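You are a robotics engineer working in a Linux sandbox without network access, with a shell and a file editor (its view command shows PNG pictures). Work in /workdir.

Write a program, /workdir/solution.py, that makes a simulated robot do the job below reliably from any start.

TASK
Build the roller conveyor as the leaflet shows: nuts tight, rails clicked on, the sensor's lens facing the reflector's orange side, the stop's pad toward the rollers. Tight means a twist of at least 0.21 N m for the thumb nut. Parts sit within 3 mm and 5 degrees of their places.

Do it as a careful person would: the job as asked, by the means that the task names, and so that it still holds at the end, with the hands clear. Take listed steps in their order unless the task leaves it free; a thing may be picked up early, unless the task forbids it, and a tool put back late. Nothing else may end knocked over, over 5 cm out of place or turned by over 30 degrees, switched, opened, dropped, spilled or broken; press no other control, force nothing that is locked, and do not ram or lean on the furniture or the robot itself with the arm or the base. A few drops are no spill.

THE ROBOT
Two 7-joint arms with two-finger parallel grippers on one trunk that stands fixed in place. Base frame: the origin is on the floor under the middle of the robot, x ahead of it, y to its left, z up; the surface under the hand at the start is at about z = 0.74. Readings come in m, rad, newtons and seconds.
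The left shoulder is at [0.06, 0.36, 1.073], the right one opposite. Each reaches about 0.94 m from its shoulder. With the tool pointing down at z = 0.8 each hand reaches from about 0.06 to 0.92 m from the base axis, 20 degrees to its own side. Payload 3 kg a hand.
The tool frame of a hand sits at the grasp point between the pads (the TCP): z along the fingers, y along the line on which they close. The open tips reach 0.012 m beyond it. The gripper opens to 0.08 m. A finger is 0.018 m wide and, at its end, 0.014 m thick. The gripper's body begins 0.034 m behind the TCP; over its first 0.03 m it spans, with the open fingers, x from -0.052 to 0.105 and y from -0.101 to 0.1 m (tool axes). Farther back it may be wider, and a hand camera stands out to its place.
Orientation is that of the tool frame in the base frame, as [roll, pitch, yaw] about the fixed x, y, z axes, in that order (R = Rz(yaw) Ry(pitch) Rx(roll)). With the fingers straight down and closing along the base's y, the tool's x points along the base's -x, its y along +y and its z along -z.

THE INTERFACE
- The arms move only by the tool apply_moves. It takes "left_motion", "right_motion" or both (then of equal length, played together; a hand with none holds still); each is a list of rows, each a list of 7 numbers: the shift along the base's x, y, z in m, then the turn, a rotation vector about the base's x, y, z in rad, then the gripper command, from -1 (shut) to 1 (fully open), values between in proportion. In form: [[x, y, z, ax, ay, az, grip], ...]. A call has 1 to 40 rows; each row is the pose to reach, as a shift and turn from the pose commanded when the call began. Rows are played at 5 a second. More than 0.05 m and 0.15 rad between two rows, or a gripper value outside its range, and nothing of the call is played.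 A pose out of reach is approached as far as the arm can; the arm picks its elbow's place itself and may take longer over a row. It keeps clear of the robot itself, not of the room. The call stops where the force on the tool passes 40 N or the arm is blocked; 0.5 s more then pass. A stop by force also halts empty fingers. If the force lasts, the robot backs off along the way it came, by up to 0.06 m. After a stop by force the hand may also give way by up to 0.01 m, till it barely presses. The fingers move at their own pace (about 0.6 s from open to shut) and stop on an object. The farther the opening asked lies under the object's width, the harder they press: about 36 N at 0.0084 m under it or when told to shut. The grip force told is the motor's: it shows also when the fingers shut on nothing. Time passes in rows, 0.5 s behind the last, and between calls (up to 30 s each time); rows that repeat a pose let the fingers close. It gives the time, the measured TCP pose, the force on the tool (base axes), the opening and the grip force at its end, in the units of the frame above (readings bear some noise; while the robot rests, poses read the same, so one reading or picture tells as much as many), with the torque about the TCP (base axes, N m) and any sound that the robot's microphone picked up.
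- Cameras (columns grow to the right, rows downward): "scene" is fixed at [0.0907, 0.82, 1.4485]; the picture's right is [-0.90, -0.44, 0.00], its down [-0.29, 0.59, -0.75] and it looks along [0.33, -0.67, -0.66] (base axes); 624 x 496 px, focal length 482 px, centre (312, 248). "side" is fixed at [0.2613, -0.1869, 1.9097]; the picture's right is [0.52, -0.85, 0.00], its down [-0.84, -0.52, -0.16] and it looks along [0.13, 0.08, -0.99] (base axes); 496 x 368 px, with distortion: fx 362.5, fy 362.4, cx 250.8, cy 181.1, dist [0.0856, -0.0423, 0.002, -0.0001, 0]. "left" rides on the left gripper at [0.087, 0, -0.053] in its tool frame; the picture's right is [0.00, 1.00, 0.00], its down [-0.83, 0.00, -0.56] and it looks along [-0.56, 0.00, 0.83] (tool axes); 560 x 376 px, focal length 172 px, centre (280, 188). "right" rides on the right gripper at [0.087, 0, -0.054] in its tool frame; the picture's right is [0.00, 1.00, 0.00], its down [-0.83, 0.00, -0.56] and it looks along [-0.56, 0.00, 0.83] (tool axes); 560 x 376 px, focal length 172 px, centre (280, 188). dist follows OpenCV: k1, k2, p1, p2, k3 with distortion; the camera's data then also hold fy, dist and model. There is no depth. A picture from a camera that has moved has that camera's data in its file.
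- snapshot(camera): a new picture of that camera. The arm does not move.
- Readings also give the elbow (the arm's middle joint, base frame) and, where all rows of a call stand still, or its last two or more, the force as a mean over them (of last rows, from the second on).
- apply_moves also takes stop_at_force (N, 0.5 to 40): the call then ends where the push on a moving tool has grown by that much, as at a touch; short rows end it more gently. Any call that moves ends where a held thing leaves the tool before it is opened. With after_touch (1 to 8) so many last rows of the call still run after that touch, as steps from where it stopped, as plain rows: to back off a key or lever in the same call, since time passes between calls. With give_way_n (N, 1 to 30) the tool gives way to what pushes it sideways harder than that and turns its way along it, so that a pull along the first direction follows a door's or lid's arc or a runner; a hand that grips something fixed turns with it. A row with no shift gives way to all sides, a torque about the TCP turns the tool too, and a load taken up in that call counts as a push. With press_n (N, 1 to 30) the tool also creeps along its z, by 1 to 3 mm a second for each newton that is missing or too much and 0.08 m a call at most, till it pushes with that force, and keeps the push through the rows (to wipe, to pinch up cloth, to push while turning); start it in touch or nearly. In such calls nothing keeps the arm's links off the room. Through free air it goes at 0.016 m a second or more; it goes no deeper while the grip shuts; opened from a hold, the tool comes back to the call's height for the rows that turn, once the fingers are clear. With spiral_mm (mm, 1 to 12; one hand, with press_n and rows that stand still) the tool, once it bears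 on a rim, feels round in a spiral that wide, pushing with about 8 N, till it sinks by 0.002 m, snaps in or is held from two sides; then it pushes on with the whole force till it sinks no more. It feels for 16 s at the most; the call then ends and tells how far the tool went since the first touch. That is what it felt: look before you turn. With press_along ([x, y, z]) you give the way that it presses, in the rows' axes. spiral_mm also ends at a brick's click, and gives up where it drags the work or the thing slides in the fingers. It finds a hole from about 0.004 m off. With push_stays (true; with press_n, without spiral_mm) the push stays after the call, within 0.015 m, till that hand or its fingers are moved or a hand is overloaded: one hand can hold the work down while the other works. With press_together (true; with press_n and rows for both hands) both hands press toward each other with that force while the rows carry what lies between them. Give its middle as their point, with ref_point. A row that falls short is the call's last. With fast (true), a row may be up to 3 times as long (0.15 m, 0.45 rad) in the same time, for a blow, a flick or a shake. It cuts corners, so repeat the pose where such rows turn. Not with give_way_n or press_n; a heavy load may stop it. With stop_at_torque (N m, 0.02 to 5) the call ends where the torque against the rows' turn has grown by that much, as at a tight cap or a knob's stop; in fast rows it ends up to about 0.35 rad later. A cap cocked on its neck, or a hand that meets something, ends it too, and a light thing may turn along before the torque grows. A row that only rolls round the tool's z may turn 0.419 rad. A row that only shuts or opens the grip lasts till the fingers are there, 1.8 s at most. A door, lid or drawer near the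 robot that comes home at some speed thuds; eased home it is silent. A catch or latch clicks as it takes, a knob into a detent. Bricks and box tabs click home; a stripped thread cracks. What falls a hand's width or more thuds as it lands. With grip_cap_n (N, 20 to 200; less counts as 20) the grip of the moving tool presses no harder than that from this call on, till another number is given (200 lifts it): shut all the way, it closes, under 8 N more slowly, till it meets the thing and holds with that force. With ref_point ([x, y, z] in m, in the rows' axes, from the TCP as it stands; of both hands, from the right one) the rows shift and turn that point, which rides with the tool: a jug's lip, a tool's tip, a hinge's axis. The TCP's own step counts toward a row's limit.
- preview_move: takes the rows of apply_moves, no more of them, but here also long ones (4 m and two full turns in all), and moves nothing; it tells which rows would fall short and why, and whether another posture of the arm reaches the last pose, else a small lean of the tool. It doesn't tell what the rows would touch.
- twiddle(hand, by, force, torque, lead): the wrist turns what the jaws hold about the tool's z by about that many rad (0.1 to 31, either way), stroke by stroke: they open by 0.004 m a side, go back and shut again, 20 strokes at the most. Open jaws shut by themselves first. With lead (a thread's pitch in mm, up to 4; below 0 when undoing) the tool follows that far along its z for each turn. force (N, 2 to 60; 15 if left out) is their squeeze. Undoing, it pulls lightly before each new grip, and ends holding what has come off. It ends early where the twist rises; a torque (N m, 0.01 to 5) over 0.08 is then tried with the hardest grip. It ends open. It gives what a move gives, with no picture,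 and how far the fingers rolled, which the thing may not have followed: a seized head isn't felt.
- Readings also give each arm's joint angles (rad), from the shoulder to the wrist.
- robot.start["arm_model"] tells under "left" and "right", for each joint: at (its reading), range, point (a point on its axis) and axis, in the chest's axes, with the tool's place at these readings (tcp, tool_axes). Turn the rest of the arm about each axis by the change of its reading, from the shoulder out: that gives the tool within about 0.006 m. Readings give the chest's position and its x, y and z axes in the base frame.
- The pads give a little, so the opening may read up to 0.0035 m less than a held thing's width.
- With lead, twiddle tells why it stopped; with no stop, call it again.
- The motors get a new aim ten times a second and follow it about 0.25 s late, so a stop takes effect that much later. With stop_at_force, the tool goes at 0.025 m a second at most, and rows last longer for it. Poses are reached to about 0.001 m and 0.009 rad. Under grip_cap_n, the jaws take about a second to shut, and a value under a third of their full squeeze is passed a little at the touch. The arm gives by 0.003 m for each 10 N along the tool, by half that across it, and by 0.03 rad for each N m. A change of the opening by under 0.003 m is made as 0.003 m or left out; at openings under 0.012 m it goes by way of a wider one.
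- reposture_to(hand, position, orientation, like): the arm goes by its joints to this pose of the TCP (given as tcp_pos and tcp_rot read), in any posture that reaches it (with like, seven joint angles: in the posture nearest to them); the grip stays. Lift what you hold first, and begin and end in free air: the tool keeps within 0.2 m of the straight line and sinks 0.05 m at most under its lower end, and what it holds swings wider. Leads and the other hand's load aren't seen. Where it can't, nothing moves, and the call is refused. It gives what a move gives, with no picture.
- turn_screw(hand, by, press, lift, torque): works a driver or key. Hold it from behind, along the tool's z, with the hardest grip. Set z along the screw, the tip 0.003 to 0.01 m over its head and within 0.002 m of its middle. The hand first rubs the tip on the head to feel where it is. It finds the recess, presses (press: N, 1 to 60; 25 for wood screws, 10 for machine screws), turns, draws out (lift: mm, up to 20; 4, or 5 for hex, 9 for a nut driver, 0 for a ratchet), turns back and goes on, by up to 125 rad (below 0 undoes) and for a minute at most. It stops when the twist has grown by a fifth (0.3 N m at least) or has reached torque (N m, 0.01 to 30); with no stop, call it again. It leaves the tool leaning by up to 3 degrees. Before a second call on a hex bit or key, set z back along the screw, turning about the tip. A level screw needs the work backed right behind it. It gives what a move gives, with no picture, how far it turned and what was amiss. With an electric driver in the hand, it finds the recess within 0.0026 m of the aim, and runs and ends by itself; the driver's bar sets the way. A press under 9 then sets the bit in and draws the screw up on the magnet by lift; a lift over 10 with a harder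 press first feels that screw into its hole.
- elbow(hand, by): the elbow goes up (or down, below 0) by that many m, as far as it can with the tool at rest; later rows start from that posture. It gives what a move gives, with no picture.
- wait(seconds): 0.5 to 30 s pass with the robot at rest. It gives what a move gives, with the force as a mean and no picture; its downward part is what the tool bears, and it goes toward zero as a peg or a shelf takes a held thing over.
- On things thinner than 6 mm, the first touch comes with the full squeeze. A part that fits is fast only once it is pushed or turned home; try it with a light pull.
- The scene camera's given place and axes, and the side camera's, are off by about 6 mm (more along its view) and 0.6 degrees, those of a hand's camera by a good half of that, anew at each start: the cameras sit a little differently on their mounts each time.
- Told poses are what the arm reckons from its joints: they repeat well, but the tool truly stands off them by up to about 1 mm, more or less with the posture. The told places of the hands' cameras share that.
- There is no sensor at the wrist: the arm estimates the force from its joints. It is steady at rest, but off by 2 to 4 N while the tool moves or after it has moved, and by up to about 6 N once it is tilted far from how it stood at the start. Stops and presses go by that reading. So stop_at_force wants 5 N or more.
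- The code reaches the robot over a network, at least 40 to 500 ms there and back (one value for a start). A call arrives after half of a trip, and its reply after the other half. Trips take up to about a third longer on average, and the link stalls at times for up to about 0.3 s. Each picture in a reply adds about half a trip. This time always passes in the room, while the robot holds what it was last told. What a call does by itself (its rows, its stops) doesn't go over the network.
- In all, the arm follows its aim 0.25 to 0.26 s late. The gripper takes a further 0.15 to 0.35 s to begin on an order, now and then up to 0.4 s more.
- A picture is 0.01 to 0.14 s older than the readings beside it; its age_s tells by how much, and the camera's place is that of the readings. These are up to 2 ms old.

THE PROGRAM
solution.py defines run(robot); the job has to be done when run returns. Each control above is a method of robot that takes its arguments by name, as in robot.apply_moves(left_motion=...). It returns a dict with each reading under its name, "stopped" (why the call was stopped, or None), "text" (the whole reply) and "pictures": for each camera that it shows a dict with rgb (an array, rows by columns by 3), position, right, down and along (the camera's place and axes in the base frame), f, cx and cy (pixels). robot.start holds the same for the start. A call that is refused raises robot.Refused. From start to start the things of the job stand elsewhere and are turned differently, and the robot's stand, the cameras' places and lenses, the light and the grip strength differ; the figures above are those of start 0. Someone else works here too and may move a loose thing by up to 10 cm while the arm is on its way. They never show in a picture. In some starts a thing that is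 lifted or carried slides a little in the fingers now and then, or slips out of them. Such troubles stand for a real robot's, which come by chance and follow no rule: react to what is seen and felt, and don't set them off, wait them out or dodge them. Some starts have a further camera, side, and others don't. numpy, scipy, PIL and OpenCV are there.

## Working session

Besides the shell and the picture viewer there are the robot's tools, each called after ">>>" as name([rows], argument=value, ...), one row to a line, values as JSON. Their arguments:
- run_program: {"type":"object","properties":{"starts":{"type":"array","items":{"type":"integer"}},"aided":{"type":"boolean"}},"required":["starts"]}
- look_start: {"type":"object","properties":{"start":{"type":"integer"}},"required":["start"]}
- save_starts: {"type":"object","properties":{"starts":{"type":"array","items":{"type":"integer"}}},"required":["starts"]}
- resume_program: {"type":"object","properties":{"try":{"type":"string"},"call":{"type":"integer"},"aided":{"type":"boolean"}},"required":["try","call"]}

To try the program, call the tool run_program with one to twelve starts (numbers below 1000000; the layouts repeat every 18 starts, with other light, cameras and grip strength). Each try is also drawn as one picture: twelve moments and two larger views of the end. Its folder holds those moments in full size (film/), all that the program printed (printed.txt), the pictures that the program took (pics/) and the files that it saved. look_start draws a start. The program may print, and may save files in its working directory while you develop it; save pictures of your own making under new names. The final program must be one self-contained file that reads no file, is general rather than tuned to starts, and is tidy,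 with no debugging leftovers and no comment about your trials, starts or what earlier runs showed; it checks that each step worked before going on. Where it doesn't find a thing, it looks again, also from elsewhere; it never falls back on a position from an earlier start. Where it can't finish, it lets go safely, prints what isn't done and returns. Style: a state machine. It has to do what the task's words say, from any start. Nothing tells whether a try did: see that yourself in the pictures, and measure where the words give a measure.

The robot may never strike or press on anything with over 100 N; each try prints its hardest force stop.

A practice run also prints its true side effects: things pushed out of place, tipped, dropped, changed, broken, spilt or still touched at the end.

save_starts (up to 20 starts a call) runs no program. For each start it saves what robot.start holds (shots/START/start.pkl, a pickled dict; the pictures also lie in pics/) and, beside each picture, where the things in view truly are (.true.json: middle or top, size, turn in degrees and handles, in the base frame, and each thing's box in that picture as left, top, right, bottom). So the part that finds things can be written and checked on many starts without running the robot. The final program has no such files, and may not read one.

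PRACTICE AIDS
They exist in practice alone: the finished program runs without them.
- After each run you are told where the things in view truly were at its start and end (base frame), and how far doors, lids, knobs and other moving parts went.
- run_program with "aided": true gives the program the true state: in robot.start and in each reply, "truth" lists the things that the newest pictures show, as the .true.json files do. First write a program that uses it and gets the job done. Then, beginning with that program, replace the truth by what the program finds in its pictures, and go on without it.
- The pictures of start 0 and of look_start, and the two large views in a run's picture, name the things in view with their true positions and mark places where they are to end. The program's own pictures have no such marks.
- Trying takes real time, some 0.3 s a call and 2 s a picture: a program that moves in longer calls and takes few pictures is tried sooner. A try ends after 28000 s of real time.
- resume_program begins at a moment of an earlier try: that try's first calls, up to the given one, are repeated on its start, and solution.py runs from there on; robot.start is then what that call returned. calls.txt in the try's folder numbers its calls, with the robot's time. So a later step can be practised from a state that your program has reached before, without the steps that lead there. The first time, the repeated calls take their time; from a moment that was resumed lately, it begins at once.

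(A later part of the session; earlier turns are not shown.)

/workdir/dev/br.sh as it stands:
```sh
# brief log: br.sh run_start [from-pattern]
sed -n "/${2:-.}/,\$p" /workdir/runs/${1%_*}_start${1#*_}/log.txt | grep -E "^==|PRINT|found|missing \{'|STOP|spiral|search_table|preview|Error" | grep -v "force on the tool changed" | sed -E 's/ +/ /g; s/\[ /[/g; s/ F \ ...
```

```bash
cd /workdir; for s in 54 55 56 57 58 61; do echo "--- $s"; grep -E "^==|PRINT" runs/029_start$s/log.txt | sed -E 's/ +/ /g; s/^== (#[0-9]+) t[0-9]+ [^|]*\| ([a-z ]+) (fit|ASIDE) (.).*cost ([0-9.]+).*/\1 \2 \3 \4\5;/; s/^== (#[0-9]+) t[0-9]+ .*(Fast|Nudge).*/\2;/; s/PRINT //; s/carry: GYM drop/DROP/; s/ roller//; s/ fit//; s/; the commanded.*//' | cut -c1-100 | tr '\n' ' '; echo; done
```

```text
--- 54
#64 steel ASIDE l1.0; #80 steel ASIDE r0.8; #97 steel ASIDE r0.5; #111 frame l0.5; #128 frame l0.2; #143 nut l0.1; Fast; #158 nut l0.3; Fast; #173 rubber r2.7; #191 rubber r2.6; #206 steel r0.1; #221 steel r0.4; #242 steel r0.6; carry: the right arm was stopped: stopped in row 7 (right hand): the held thing left the tool #258 steel r0.6; #278 steel l1.6; #294 steel r2.1; #311 steel r1.6; #326 rail r0.7; DROP #344 rail r1.7; carry: the right arm was stopped: stopped in row 4 (right hand): the held thing left the tool #360 rail r1.2; Fast; #379 rail ASIDE r4.3; DROP #409 rail ASIDE l7.3; Fast; #443 reflector r0.9; DROP GYM SKIP reflector #547 sensor ASIDE l1.4; #566 sensor l8.9; #585 stop ASIDE l9.3; #604 stop l7.8; grasp: the fingers met something at the stop #619 stop l10.7; The conveyor is built. 
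--- 55
#59 rubber ASIDE r1.6; #73 rubber ASIDE l1.1; #90 steel ASIDE l0.5; #105 steel ASIDE l1.5; #119 reflector ASIDE r0.6; #136 steel ASIDE r3.1; #156 frame l0.6; #173 frame l0.1; #188 nut l0.1; DROP #205 nut l0.1; Fast; #220 nut r12.0; DROP choose: no way found for the near nut #240 nut ASIDE r12.3; #267 nut l0.8; #283 sensor ASIDE l0.1; Fast; #298 rubber l0.5; #312 rubber r0.8; #330 steel r0.0; #345 steel r0.3; #360 steel r1.0; #374 steel l1.6; #391 steel l1.2; #409 steel r2.3; #425 rail r0.1; DROP #442 rail r0.5; grasp: the fingers met something at the rail #468 rail r1.4; Fast; #488 rail ASIDE r3.6; DROP #514 rail ASIDE r4.8; Fast; #552 reflector r1.1; DROP #570 sensor l0.5; DROP #587 sensor l0.5; #601 stop r9.2; DROP choose: no way found for the stop #620 stop ASIDE r10.7; #645 stop r5.5; The conveyor is built. 
--- 56
#64 steel ASIDE l0.9; #81 steel ASIDE l2.6; #96 frame l0.2; DROP carry: the left arm was stopped: stopped in row 5 (left hand): the force on the tool passed its limi #121 frame r0.5; #137 frame l0.5; DROP set_down: the left arm falls short #175 frame l1.5; #190 nut l0.1; Fast; #205 nut l0.2; Fast; #219 rubber r1.0; #236 rubber r1.4; #251 steel r0.1; #266 steel r0.4; #282 steel r0.7; #305 steel l1.6; #320 steel l1.2; #335 steel l1.6; #349 rail r0.9; DROP #369 rail ASIDE r5.0; Fast; #402 rail r0.6; DROP #419 rail r0.3; Fast; #439 reflector r1.6; DROP #459 reflector ASIDE l0.7; #475 reflector l8.6; #492 sensor l0.9; DROP #508 stop r0.7; DROP #527 stop r0.1; The conveyor is built. 
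--- 57
#53 rubber ASIDE r0.5; #67 steel ASIDE l1.1; approach: the steel is not where it was #81 steel ASIDE l0.7; #96 steel ASIDE l0.5; #111 frame l0.1; #126 frame l0.2; #141 nut l3.7; DROP #159 nut ASIDE l2.1; #174 nut l3.9; Fast; #191 nut ASIDE l5.2; #207 nut ASIDE l1.9; #223 nut l1.7; DROP #240 nut l1.6; Fast; #254 rubber r1.0; #271 rubber r0.5; #285 steel l0.8; #308 steel l0.6; #329 steel l0.6; #359 steel l5.8; approach: the steel is not where it was #400 steel r0.9; set_down: the steel does not go into its place #439 steel r1.3; #460 steel r1.6; #477 steel r3.5; #492 rail r1.7; DROP #509 rail r1.7; Fast; #528 rail ASIDE r5.8; DROP choose: no way found for the near rail choose: no way found for the near rail choose: no way found for the near rail choose: no way found for the near rail #637 rail ASIDE r5.7; Fast; #675 reflector l0.8; DROP #692 reflector l1.1; #708 sensor l0.9; DROP #725 stop l0.7; DROP choose: no way found for the stop Nudge; #755 stop ASIDE l0.3; #770 stop ASIDE l7.7; #787 stop r0.5; #825 reflector l1.6; The conveyor is built. 
--- 58
#52 rubber ASIDE l1.0; #68 steel ASIDE r1.0; #85 steel ASIDE r0.6; #100 steel ASIDE r0.5; #114 frame l0.5; DROP #140 frame ASIDE l5.0; #164 frame l0.7; DROP #190 frame l0.2; #205 nut r0.6; Fast; #223 nut r0.4; Fast; #238 rubber r0.2; #252 rubber l1.0; #269 steel r0.7; carry: the right arm was stopped: stopped in row 10 (right hand): the held thing left the tool #293 steel r0.4; #308 steel r1.2; #323 steel r1.9; #338 steel r2.1; #353 steel r2.5; #368 steel r2.8; carry: the right arm was stopped: stopped in row 23 (right hand): the held thing left the tool #385 rail r0.4; DROP #402 rail r0.1; Fast; #421 rail r0.7; DROP #438 rail r0.2; Fast; #457 reflector ASIDE l9.9; #475 reflector l0.8; DROP choose: no way found for the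 sensor #492 sensor ASIDE l5.8; #515 sensor l6.3; DROP #533 sensor l6.8; carry: the left arm was stopped: stopped in row 15 (left hand): the held thing left the tool #549 sensor ASIDE l7.5; #565 sensor l0.8; #579 stop r0.5; DROP #598 stop r0.1; approach: the stop is not where it was #674 stop r0.7; carry: the right arm was stopped: stopped in row 4 (right hand): the held thing left the tool #694 stop ASIDE r2.6; #712 stop r7.5; The conveyor is built. 
--- 61
#53 rubber ASIDE r1.8; #67 steel ASIDE l1.0; #83 steel ASIDE r1.0; #99 frame l0.6; #116 frame l0.6; #130 nut r0.6; DROP #150 nut ASIDE l6.0; #167 nut l2.4; Fast; #182 nut ASIDE l1.7; #200 nut l1.8; DROP choose: no way found for the near nut #224 nut ASIDE l7.3; #246 nut ASIDE l1.1; #270 nut l0.1; Fast; #285 rubber l0.4; #299 rubber r1.0; #315 steel l0.9; #331 steel r1.7; #348 steel r1.0; #363 steel r2.0; #378 steel r4.0; #393 steel r4.0; #408 rail r0.4; DROP #425 rail r0.6; Fast; #444 rail r1.8; DROP #461 rail r1.6; Fast; #479 reflector l1.4; DROP #504 reflector l0.9; GYM SKIP reflector #677 sensor l1.2; DROP #701 sensor l10.6; #720 stop l0.1; DROP #737 stop l0.8; The conveyor is built. 
```

```bash
cd /workdir; ls; wc -l src/*.py; ls dev | head -80
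```

```text
dev
pics
runs
shots
solution.py
src
src_018
start0
v
   118 src/10_base.py
   174 src/20_shapes.py
   122 src/30_kit.py
   116 src/40_view.py
   122 src/45_plate.py
   205 src/50_fit.py
   213 src/55_find.py
   232 src/60_world.py
   245 src/70_arm.py
   448 src/80_plan.py
   423 src/90_machine.py
  2418 total
all.sh
br.sh
build.py
cal.pkl
cal0.pkl
cal0.py
cal1.py
d.py
dbg.py
ds.py
e.py
ed.py
ex2.py
ex3.py
exlib.py
geo.py
gym.py
lg.sh
lib.py
m9.py
m9b.py
meas.py
montage.py
mrot.py
patch.py
pf.py
prof.py
pv.py
rl.py
rough.py
t1.py
t10.py
t11.py
t12.py
t13.py
t14.py
t15.py
t16.py
t17.py
t18.py
t19.py
t2.py
t20.py
t21.py
t22.py
t23.py
t24.py
t25.py
t26.py
t27.py
t28.py
t29.py
t3.py
t30.py
t31.py
t32.py
t33.py
t34.py
t35.py
t36.py
t37.py
t38.py
t39.py
t4.py
t40.py
t41.py
t42.py
t43.py
t44.py
t5.py
t6.py
t7.py
t8.py
t9.py
t_cal.py
t_cal2.py
t_col.py
t_ortho.py
truths.py
```

```bash
cd /workdir; cat src/10_base.py src/20_shapes.py src/30_kit.py
```

```text
import collections
import contextlib
import functools
import itertools
import math

import cv2
import numpy as np
from scipy import ndimage
from scipy.optimize import least_squares
from scipy.spatial import cKDTree
from scipy.spatial.transform import Rotation
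from scipy.stats import theilslopes

DEG = np.pi / 180
EX, EY, EZ = np.eye(3)
HANDS = ("left", "right")


class StepFailed(Exception):
    """A step did not work out; the state machine looks again and retries."""


# ---------------------------------------------------------------- poses (4 x 4)

def shift(x=0.0, y=0.0, z=0.0):
    pose = np.eye(4)
    pose[:3, 3] = x, y, z
    return pose


def turn(vector):
    pose = np.eye(4)
    pose[:3, :3] = cv2.Rodrigues(np.array(vector, float))[0]
    return pose


def flat(x, y, z, yaw=0.0):
    return shift(x, y, z) @ turn(yaw * EZ)


def inv(pose):
    back = np.eye(4)
    back[:3, :3] = pose[:3, :3].T
    back[:3, 3] = -pose[:3, :3].T @ pose[:3, 3]
    return back


def apply(pose, points):
    return np.asarray(points, float) @ pose[:3, :3].T + pose[:3, 3]


def place_of(pose):
    return pose[:3, 3].copy()


def turn_of(pose):
    return Rotation.from_matrix(pose[:3, :3]).as_rotvec()


def yaw_of(pose):
    """The part of a pose's turn that is about the vertical."""
    return np.arctan2(pose[1, 0] - pose[0, 1], pose[0, 0] + pose[1, 1])


def heading_of(pose):
    """The direction of a pose's x axis, seen from above."""
    return np.arctan2(pose[1, 0], pose[0, 0])


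def tilt_of(pose):
    return np.arccos(np.clip(pose[2, 2], -1, 1))


def nudged(pose, step):
    """The pose shifted by step[:3] and turned by step[3:] about its own origin, in base axes."""
    out = turn(step[3:6]) @ pose
    out[:3, 3] = pose[:3, 3] + step[:3]
    return out


def gap_between(start, goal):
    """The step that nudges start onto goal."""
    return np.r_[goal[:3, 3] - start[:3, 3], turn_of(goal @ inv(start))]


def raised(pose, by):
    return shift(z=by) @ pose


def swivelled(pose, angle):
    return nudged(pose, np.r_[0, 0, 0, 0, 0, angle])


def wrap(angle, period=2 * np.pi):
    return (angle + period / 2) % period - period / 2


def norm(vectors):
    return np.sqrt(np.square(vectors).sum(-1))


def unit(vectors):
    return vectors / (norm(vectors)[..., None] + 1e-12)


def level_grid(low, high, z, step):
    """Points that cover a level rectangle, as rows (x) by columns (y)."""
    x, y = np.meshgrid(np.arange(low[0], high[0], step), np.arange(low[1], high[1], step), indexing="ij")
    return np.stack([x, y, np.full(x.shape, float(z))], -1)


DOWN = turn(np.pi * EY)


def tool_pose(place, yaw=0.0, pitch=0.0, roll=0.0):
    """Fingers down; at yaw 0 the camera is on the robot's side; pitch swings the fingers toward it."""
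    return flat(*place, yaw) @ turn(pitch * EY) @ turn(roll * EX) @ DOWN


# ---------------------------------------------------------------- solids

CLOSE_UP = 140.0


class Boxes:
    """A set of oriented boxes: the form in which things hide and hinder each other."""

    def __init__(self, middles, axes, halves):
        self.middles, self.axes, self.halves = middles, axes, halves

    @staticmethod
    def join(sets):
        sets = list(sets) + [Boxes(np.zeros((0, 3)), np.zeros((0, 3, 3)), np.zeros((0, 3)))]
        return Boxes(*(np.concatenate(column) for column in zip(*((s.middles, s.axes, s.halves) for s in sets))))

    def __getitem__(self, which):
        return Boxes(self.middles[which], self.axes[which], self.halves[which])

    def moved(self, pose):
        return Boxes(apply(pose, self.middles), pose[:3, :3] @ self.axes, self.halves)

    def grown(self, by):
        return Boxes(self.middles, self.axes, self.halves + by)

    def corners(self):
        signs = np.array(list(itertools.product((-1, 1), repeat=3)))
        return self.middles[:, None] + (signs * self.halves[:, None]) @ self.axes.transpose(0, 2, 1)

    def spans(self):
        return (np.abs(self.axes) @ self.halves[..., None])[..., 0]

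    def lowest(self):
        return (self.middles - self.spans)[:, 2].min()

    def highest(self):
        return (self.middles + self.spans)[:, 2].max()

    def clearance(self, other, most=15.0):
        """The least distance to the other set (separating axes); negative where they overlap."""
        apart = np.abs(self.middles[:, None] - other.middles) - self.spans[:, None] - other.spans
        mine, theirs = np.nonzero(apart.max(2) < most)
        if not len(mine):
            return most
        a, b = self[mine], other[theirs]
        rows_a, rows_b = a.axes.transpose(0, 2, 1), b.axes.transpose(0, 2, 1)
        crossed = np.cross(rows_a[:, :, None], rows_b[:, None]).reshape(-1, 9, 3)
        crossed = np.where(norm(crossed)[..., None] > 1e-3, unit(crossed), EZ)
        ways = np.concatenate([rows_a, rows_b, crossed], 1)
        gaps = np.abs(ways @ (a.middles - b.middles)[..., None])
        gaps -= np.abs(ways @ a.axes) @ a.halves[..., None] + np.abs(ways @ b.axes) @ b.halves[..., None]
        return min(most, gaps.max(1).min())

    def hold(self, points, margin=0.0):
        """Which of the points lie inside a box."""
        return (abs((points - self.middles[:, None]) @ self.axes) < self.halves[:, None] + margin).all(2).any(0)

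    def entries(self, eye, rays):
        """For each box and ray: after how many lengths the ray enters the box, or infinity."""
        start = (eye - self.middles)[:, None] @ self.axes
        pace = 1 / (rays @ self.axes + 1e-9)
        middle, half = -start * pace, self.halves[:, None] * np.abs(pace)
        enter, leave = (middle - half).max(2), (middle + half).min(2)
        return np.where((enter < leave) & (leave > 0), enter, np.inf)

    def tops(self, points):
        """The height of the first box that lies straight below each point."""
        start, pace = (points - self.middles[:, None]) @ self.axes, 1 / (1e-9 - self.axes[:, 2:])
        middle, half = -start * pace, self.halves[:, None] * np.abs(pace)
        enter, leave = (middle - half).max(2), (middle + half).min(2)
        return points[:, 2] - np.where((enter < leave) & (enter > 0), enter, 999).min(0)

    def hide(self, points, eye):
        """Which of the points lie behind or inside a box, seen from the eye."""
        low, high = np.r_[points, [eye]].min(0), np.r_[points, [eye]].max(0)
        near = self[((self.middles + self.spans > low) & (self.middles - self.spans < high)).all(1)]
        return (near.entries(eye, points - eye) < 1).any(0)


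class Block:
    """A box of one colour, given by its ranges along x, y and z (one number: that far both ways)."""

    def __init__(self, x, y, z, colour="metal"):
        ranges = np.array([(-r, r) if np.isscalar(r) else sorted(r) for r in (x, y, z)], float)
        middle, half = ranges.mean(1), np.diff(ranges)[:, 0] / 2
        self.colour, self.flank = colour, 0.0
        self.boxes = Boxes(middle[None], np.eye(3)[None], half[None])

    def rims(self):
        middle, half, axes = self.boxes.middles[0], self.boxes.halves[0], np.eye(3)
        rows = []
        for k, s, t in itertools.product(range(3), (-1, 1), (-1, 1)):
            one, two = s * axes[k - 1], t * axes[k - 2]
            for along in spread(half[k]):
                rows.append([middle + (one + two) * half + along * axes[k], axes[k], one, two])
        return np.array(rows).reshape(-1, 4, 3)

    def edges(self, eye):
        """Points on the edges, each with its direction and the normals of the two faces that meet there."""
        return self.rims


class Sieve(Block):
    """A metal block with a grid of holes, given by their places along x and along y."""

    def __init__(self, x, y, z, holes):
        super().__init__(x, y, z)
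        corners = self.boxes.corners()[0]
        self.face = level_grid(corners[0] - 6, corners[-1] + 6, corners[-1, 2], 1.0)
        self.holes = np.array([(*place, corners[-1, 2]) for place in itertools.product(*holes)])


class Drum:
    """A cylinder of one colour round the z axis of the given pose."""

    def __init__(self, radius, z, colour="metal", pose=np.eye(4)):
        self.radius, self.colour, self.flank = radius, colour, 0.2 * radius * (colour in ("metal", "gleam"))
        low, high = (-z, z) if np.isscalar(z) else sorted(z)
        self.pose, self.half = pose @ shift(z=(low + high) / 2), (high - low) / 2
        slab = Block(radius, 0.3 * radius, self.half).boxes
        self.boxes = Boxes.join(slab.moved(self.pose @ turn(k * np.pi / 4 * EZ)) for k in range(4))
        angles = np.linspace(0, 2 * np.pi, 2 * int(4 + 2 * radius), endpoint=False)
        self.rims = np.array([[radius * out + self.half * end, np.cross(EZ, out), out, end]
                              for end in (EZ, -EZ) for out in np.c_[np.cos(angles), np.sin(angles), 0 * angles]])

    def edges(self, eye):
        toward = apply(inv(self.pose), eye) * (1, 1, 0)
        rows = [self.rims[::1 if norm(eye) < CLOSE_UP else 2]]
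        if norm(toward) > self.radius:
            grazing = np.arccos(self.radius / norm(toward))
            for sign in (-1, 1):
                angles = np.arctan2(toward[1], toward[0]) + sign * grazing + np.array([0, -0.1, 0.1])
                out, one, two = np.c_[np.cos(angles), np.sin(angles), 0 * angles]
                side = np.tile([self.radius * out, EZ, one, two], (len(spread(self.half)), 1, 1))
                side[:, 0, 2] = spread(self.half)
                rows.append(side)
        rows = np.concatenate(rows) @ self.pose[:3, :3].T
        rows[:, 0] += self.pose[:3, 3]
        return rows


def spread(half):
    """Evenly spaced places along an edge; long edges are sampled more thinly."""
    count = int(round((2 * half) ** 0.7 / 1.6))
    return ((np.arange(count) + 0.5) * 2 / max(count, 1) - 1) * half


def boxes_of(solids):
    return Boxes.join(solid.boxes for solid in solids)


NOTHING = Boxes.join([])


# ---------------------------------------------------------------- the gripper, in its tool frame

TIP = 12.0
FULL_OPENING = 80.0
CAMERA_PLACE = np.array([87.0, 0.0, -53.5])
HAND = boxes_of([
    Block(24, 101, (-100, -34)), Block(32, 45, (-110, -42)), Block((-53, -28), 18, (-83, -42)),
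    Block((72, 110), 16, (-85, -46)), Block((25, 80), 8, (-100, -66)), Block(46, 46, (-290, -105))])


@functools.cache
def fingers(opening):
    half = opening / 2
    steps = ((9, 0, 15, (-1, TIP)), (9.5, 0, 18, (-7, -1)), (10.5, 5, 22, (-14, -7)), (10.5, 5, 26.5, (-34, -14)))
    return boxes_of(Block(x, (s * (half + inner), s * (half + outer)), z)
                    for s in (-1, 1) for x, inner, outer, z in steps)


# ---------------------------------------------------------------- the kit

PITCH = 12.7
PLATE_HOLES = np.array([18, 31])
SURFACE = 740.0
TABLE = -12.7
TABLE_TOP = ((-255, -610), (430, 620))
TABLE_TO_GREY = np.exp([0, 0.22, 0.48])
WALL_X, WALL_HEIGHT, FLANGE = 45.0, 52.0, 3.2
STUD_X, STUD_HEIGHT, PIN_Y = 88.9, 15.0, 114.3
SLOTS = (np.arange(8) - 3.5) * 35.0
AXLE_HEIGHT, RAIL_HEIGHT = 35.0, 54.5
NUT_CAUGHT, NUT_TIGHT = 18.4, 12.3
SOCKET_HEIGHT = 15.0
PLATE_SOCKETS = ((-60, 172), (60, 172), (0, -172))
HOLDER_SOCKETS = ((-175, -130), (-175, -70), (-175, -10))
SHELF = TABLE + 6.0
LEAFLET_LEAN = 30 * DEG
CLUTTER_HEIGHT = 65.0
ALONG_X = turn(np.pi / 2 * EY)
LENS = shift(z=68) @ ALONG_X


def around(middle, half):
    return middle - half, middle + half


def row(count, middle=0.0):
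    return middle + (np.arange(count) - (count - 1) / 2) * PITCH


def slotted_wall(x, y, levels, slots):
    """levels: the heights of the wall's foot, of its slots' bottoms and of its top."""
    teeth = np.r_[x[0], np.c_[slots - 3.5, slots + 3.5].ravel(), x[1]].reshape(-1, 2)
    return [Block(x, around(y, 2), levels[:2])] + [Block(tooth, around(y, 2), levels[1:]) for tooth in teeth]


def roller_solids(colour):
    return [Drum(10, 37.4, colour, ALONG_X)] + [Drum(radius, (s * 37.4, s * end), "metal", ALONG_X)
                                                 for s in (-1, 1) for radius, end in ((4.8, 41.3), (2.5, 53))]


SOLIDS = {
    "frame": [Sieve(146.05, (-57, -2), (0, FLANGE), (row(23), row(4, -28.85))),
              *slotted_wall((-146.05, 146.05), 0, (0, 32, WALL_HEIGHT), SLOTS)],
    "nut": [Drum(13.6, (-2.3, 9), "black"), Drum(8.6, (-9, -2.3), "black"), Drum(2.8, 9.2)],
    "rubber roller": roller_solids("black"),
    "steel roller": roller_solids("gleam"),
    "rail": [Block(149.5, 6, 9.5, "blue")],
    "reflector": [Block(6.7, 16.7, (51, 83.1), "white"), Block(6, 6, (0, 51)),
                  Block((6.7, 6.9), 15, (51.7, 81.7), "orange")],
    "sensor": [Block(12.7, 11.7, (51, 83.1), "yellow"), Block(6, 6, (0, 51)),
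               Drum(9, (12.7, 17.8), "dark", LENS), Drum(7, (17.8, 18.3), "red", LENS)],
    "stop": [Block(7.7, 26.5, (41, 69.3), "red"), Block(6, 6, (0, 41)), Block((7.7, 13.5), 22.5, (46.7, 65.3), "dark")],
}
HULLS = {kind: boxes_of(solids) for kind, solids in SOLIDS.items()}
POSTS = ("reflector", "sensor", "stop")
ROLLERS = ("rubber roller", "steel roller")
LYING = ("rail", "nut", *ROLLERS)
QUARTER_TURNS = [turn(k * np.pi / 2 * EX) for k in range(4)]
POST_ATTITUDES = [np.eye(4), turn(np.pi * EX)] + [ALONG_X @ turn(k * np.pi / 2 * EZ) for k in range(4)]
TUMBLES = {"nut": [turn(2 * np.pi * k / count * EZ) @ turn(tilt * DEG * EY)
                   for tilt, count in ((0, 1), (15, 1), (50, 7), (90, 9), (135, 6), (180, 1)) for k in range(count)],
           "rail": QUARTER_TURNS}
RAIL_MARKS = SOLIDS["rail"] + [Block(149, 6.3, around(-2.5, 0.5)), Block(146, 3, (-9.9, -9.5))]
PLATE = Sieve(*PLATE_HOLES * PITCH / 2, (TABLE, 0), map(row, PLATE_HOLES))
FIXTURES = boxes_of(
    [PLATE]
    + [Drum(3.7, (0, 11), pose=shift(x, y)) for x in (-STUD_X, STUD_X) for y in (-PIN_Y, PIN_Y)]
    + [Drum(2.5, (0, STUD_HEIGHT), pose=shift(x)) for x in (-STUD_X, STUD_X)]
    + [Block(around(x, 9.5), around(y, 9.5), (0, SOCKET_HEIGHT), "black") for x, y in PLATE_SOCKETS]
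    + [Block(around(-175, 20), (-160, 20), (TABLE, SHELF))]
    + [Block(around(x, 9.5), around(y, 9.5), (SHELF, SHELF + SOCKET_HEIGHT)) for x, y in HOLDER_SOCKETS]
    + [Block((-205, 125), around(-288, 52), (TABLE, SHELF))]
    + [block for y in around(-288, 45)
       for block in slotted_wall((-190, 110), y, SHELF + np.array([0, 11, 19]), np.arange(-180, 101, 40))])
TABLE_SLAB = Block(*zip(*TABLE_TOP), (TABLE - 30, TABLE)).boxes
CONVEYOR = Block(104, 152, (0, 64)).boxes
CHANNEL = Block(WALL_X - 8, 140, (0, WALL_HEIGHT)).boxes


# ---------------------------------------------------------------- the leaflet's steps

class Job:
    """One part to be fitted. It is let go `drop` above its seat; nuts and rails are then made fast."""

    def __init__(self, name, kind, seat, drop=0.0):
        self.name, self.kind, self.seat, self.drop = name, kind, seat, drop
        self.part, self.fast, self.failures = None, False, 0

    def takes(self, part):
        """Whether the part sits in this job's place."""
        if part.kind != self.kind:
            return False
        off, axes = place_of(part.pose) - place_of(self.seat), np.diag(part.pose.T @ self.seat)[:3]
        if self.kind == "nut":
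            return norm(off[:2]) < 3 and off[2] < self.drop + 2.5 and axes[2] > np.cos(8 * DEG)
        if self.kind in ROLLERS:
            # A roller cannot lie this near its seat without hanging in both slots.
            return (abs(off) < (8, 7, 4)).all() and abs(axes[0]) > np.cos(8 * DEG)
        return norm(off) < 3 and (abs(axes[0]) if self.kind == "rail" else axes.min()) > np.cos(5 * DEG)

    @property
    def done(self):
        return self.part is not None and (self.fast or self.kind not in ("nut", "rail"))


def leaflet_jobs():
    sides = (("far", 1), ("near", -1))
    rubber_slots = (1, 3)
    jobs = [Job(f"{name} frame", "frame", flat(side * WALL_X, 0, 0, side * np.pi / 2)) for name, side in sides]
    jobs += [Job(f"{name} nut", "nut", shift(side * STUD_X, 0, NUT_TIGHT), NUT_CAUGHT - NUT_TIGHT)
             for name, side in sides]
    jobs += [Job(f"{kind} in slot {slot + 1}", kind, shift(0, SLOTS[slot], AXLE_HEIGHT), 14.5)
             for kind in ROLLERS for slot in reversed(range(len(SLOTS)))
             if (slot in rubber_slots) == (kind == "rubber roller")]
    jobs += [Job(f"{name} rail", "rail", flat(side * WALL_X, 0, RAIL_HEIGHT, np.pi / 2)) for name, side in sides]
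    near, far, end = PLATE_SOCKETS
    return jobs + [Job("reflector", "reflector", flat(*far, 0, np.pi)), Job("sensor", "sensor", flat(*near, 0, 0)),
                   Job("stop", "stop", flat(*end, 0, np.pi / 2))]
```

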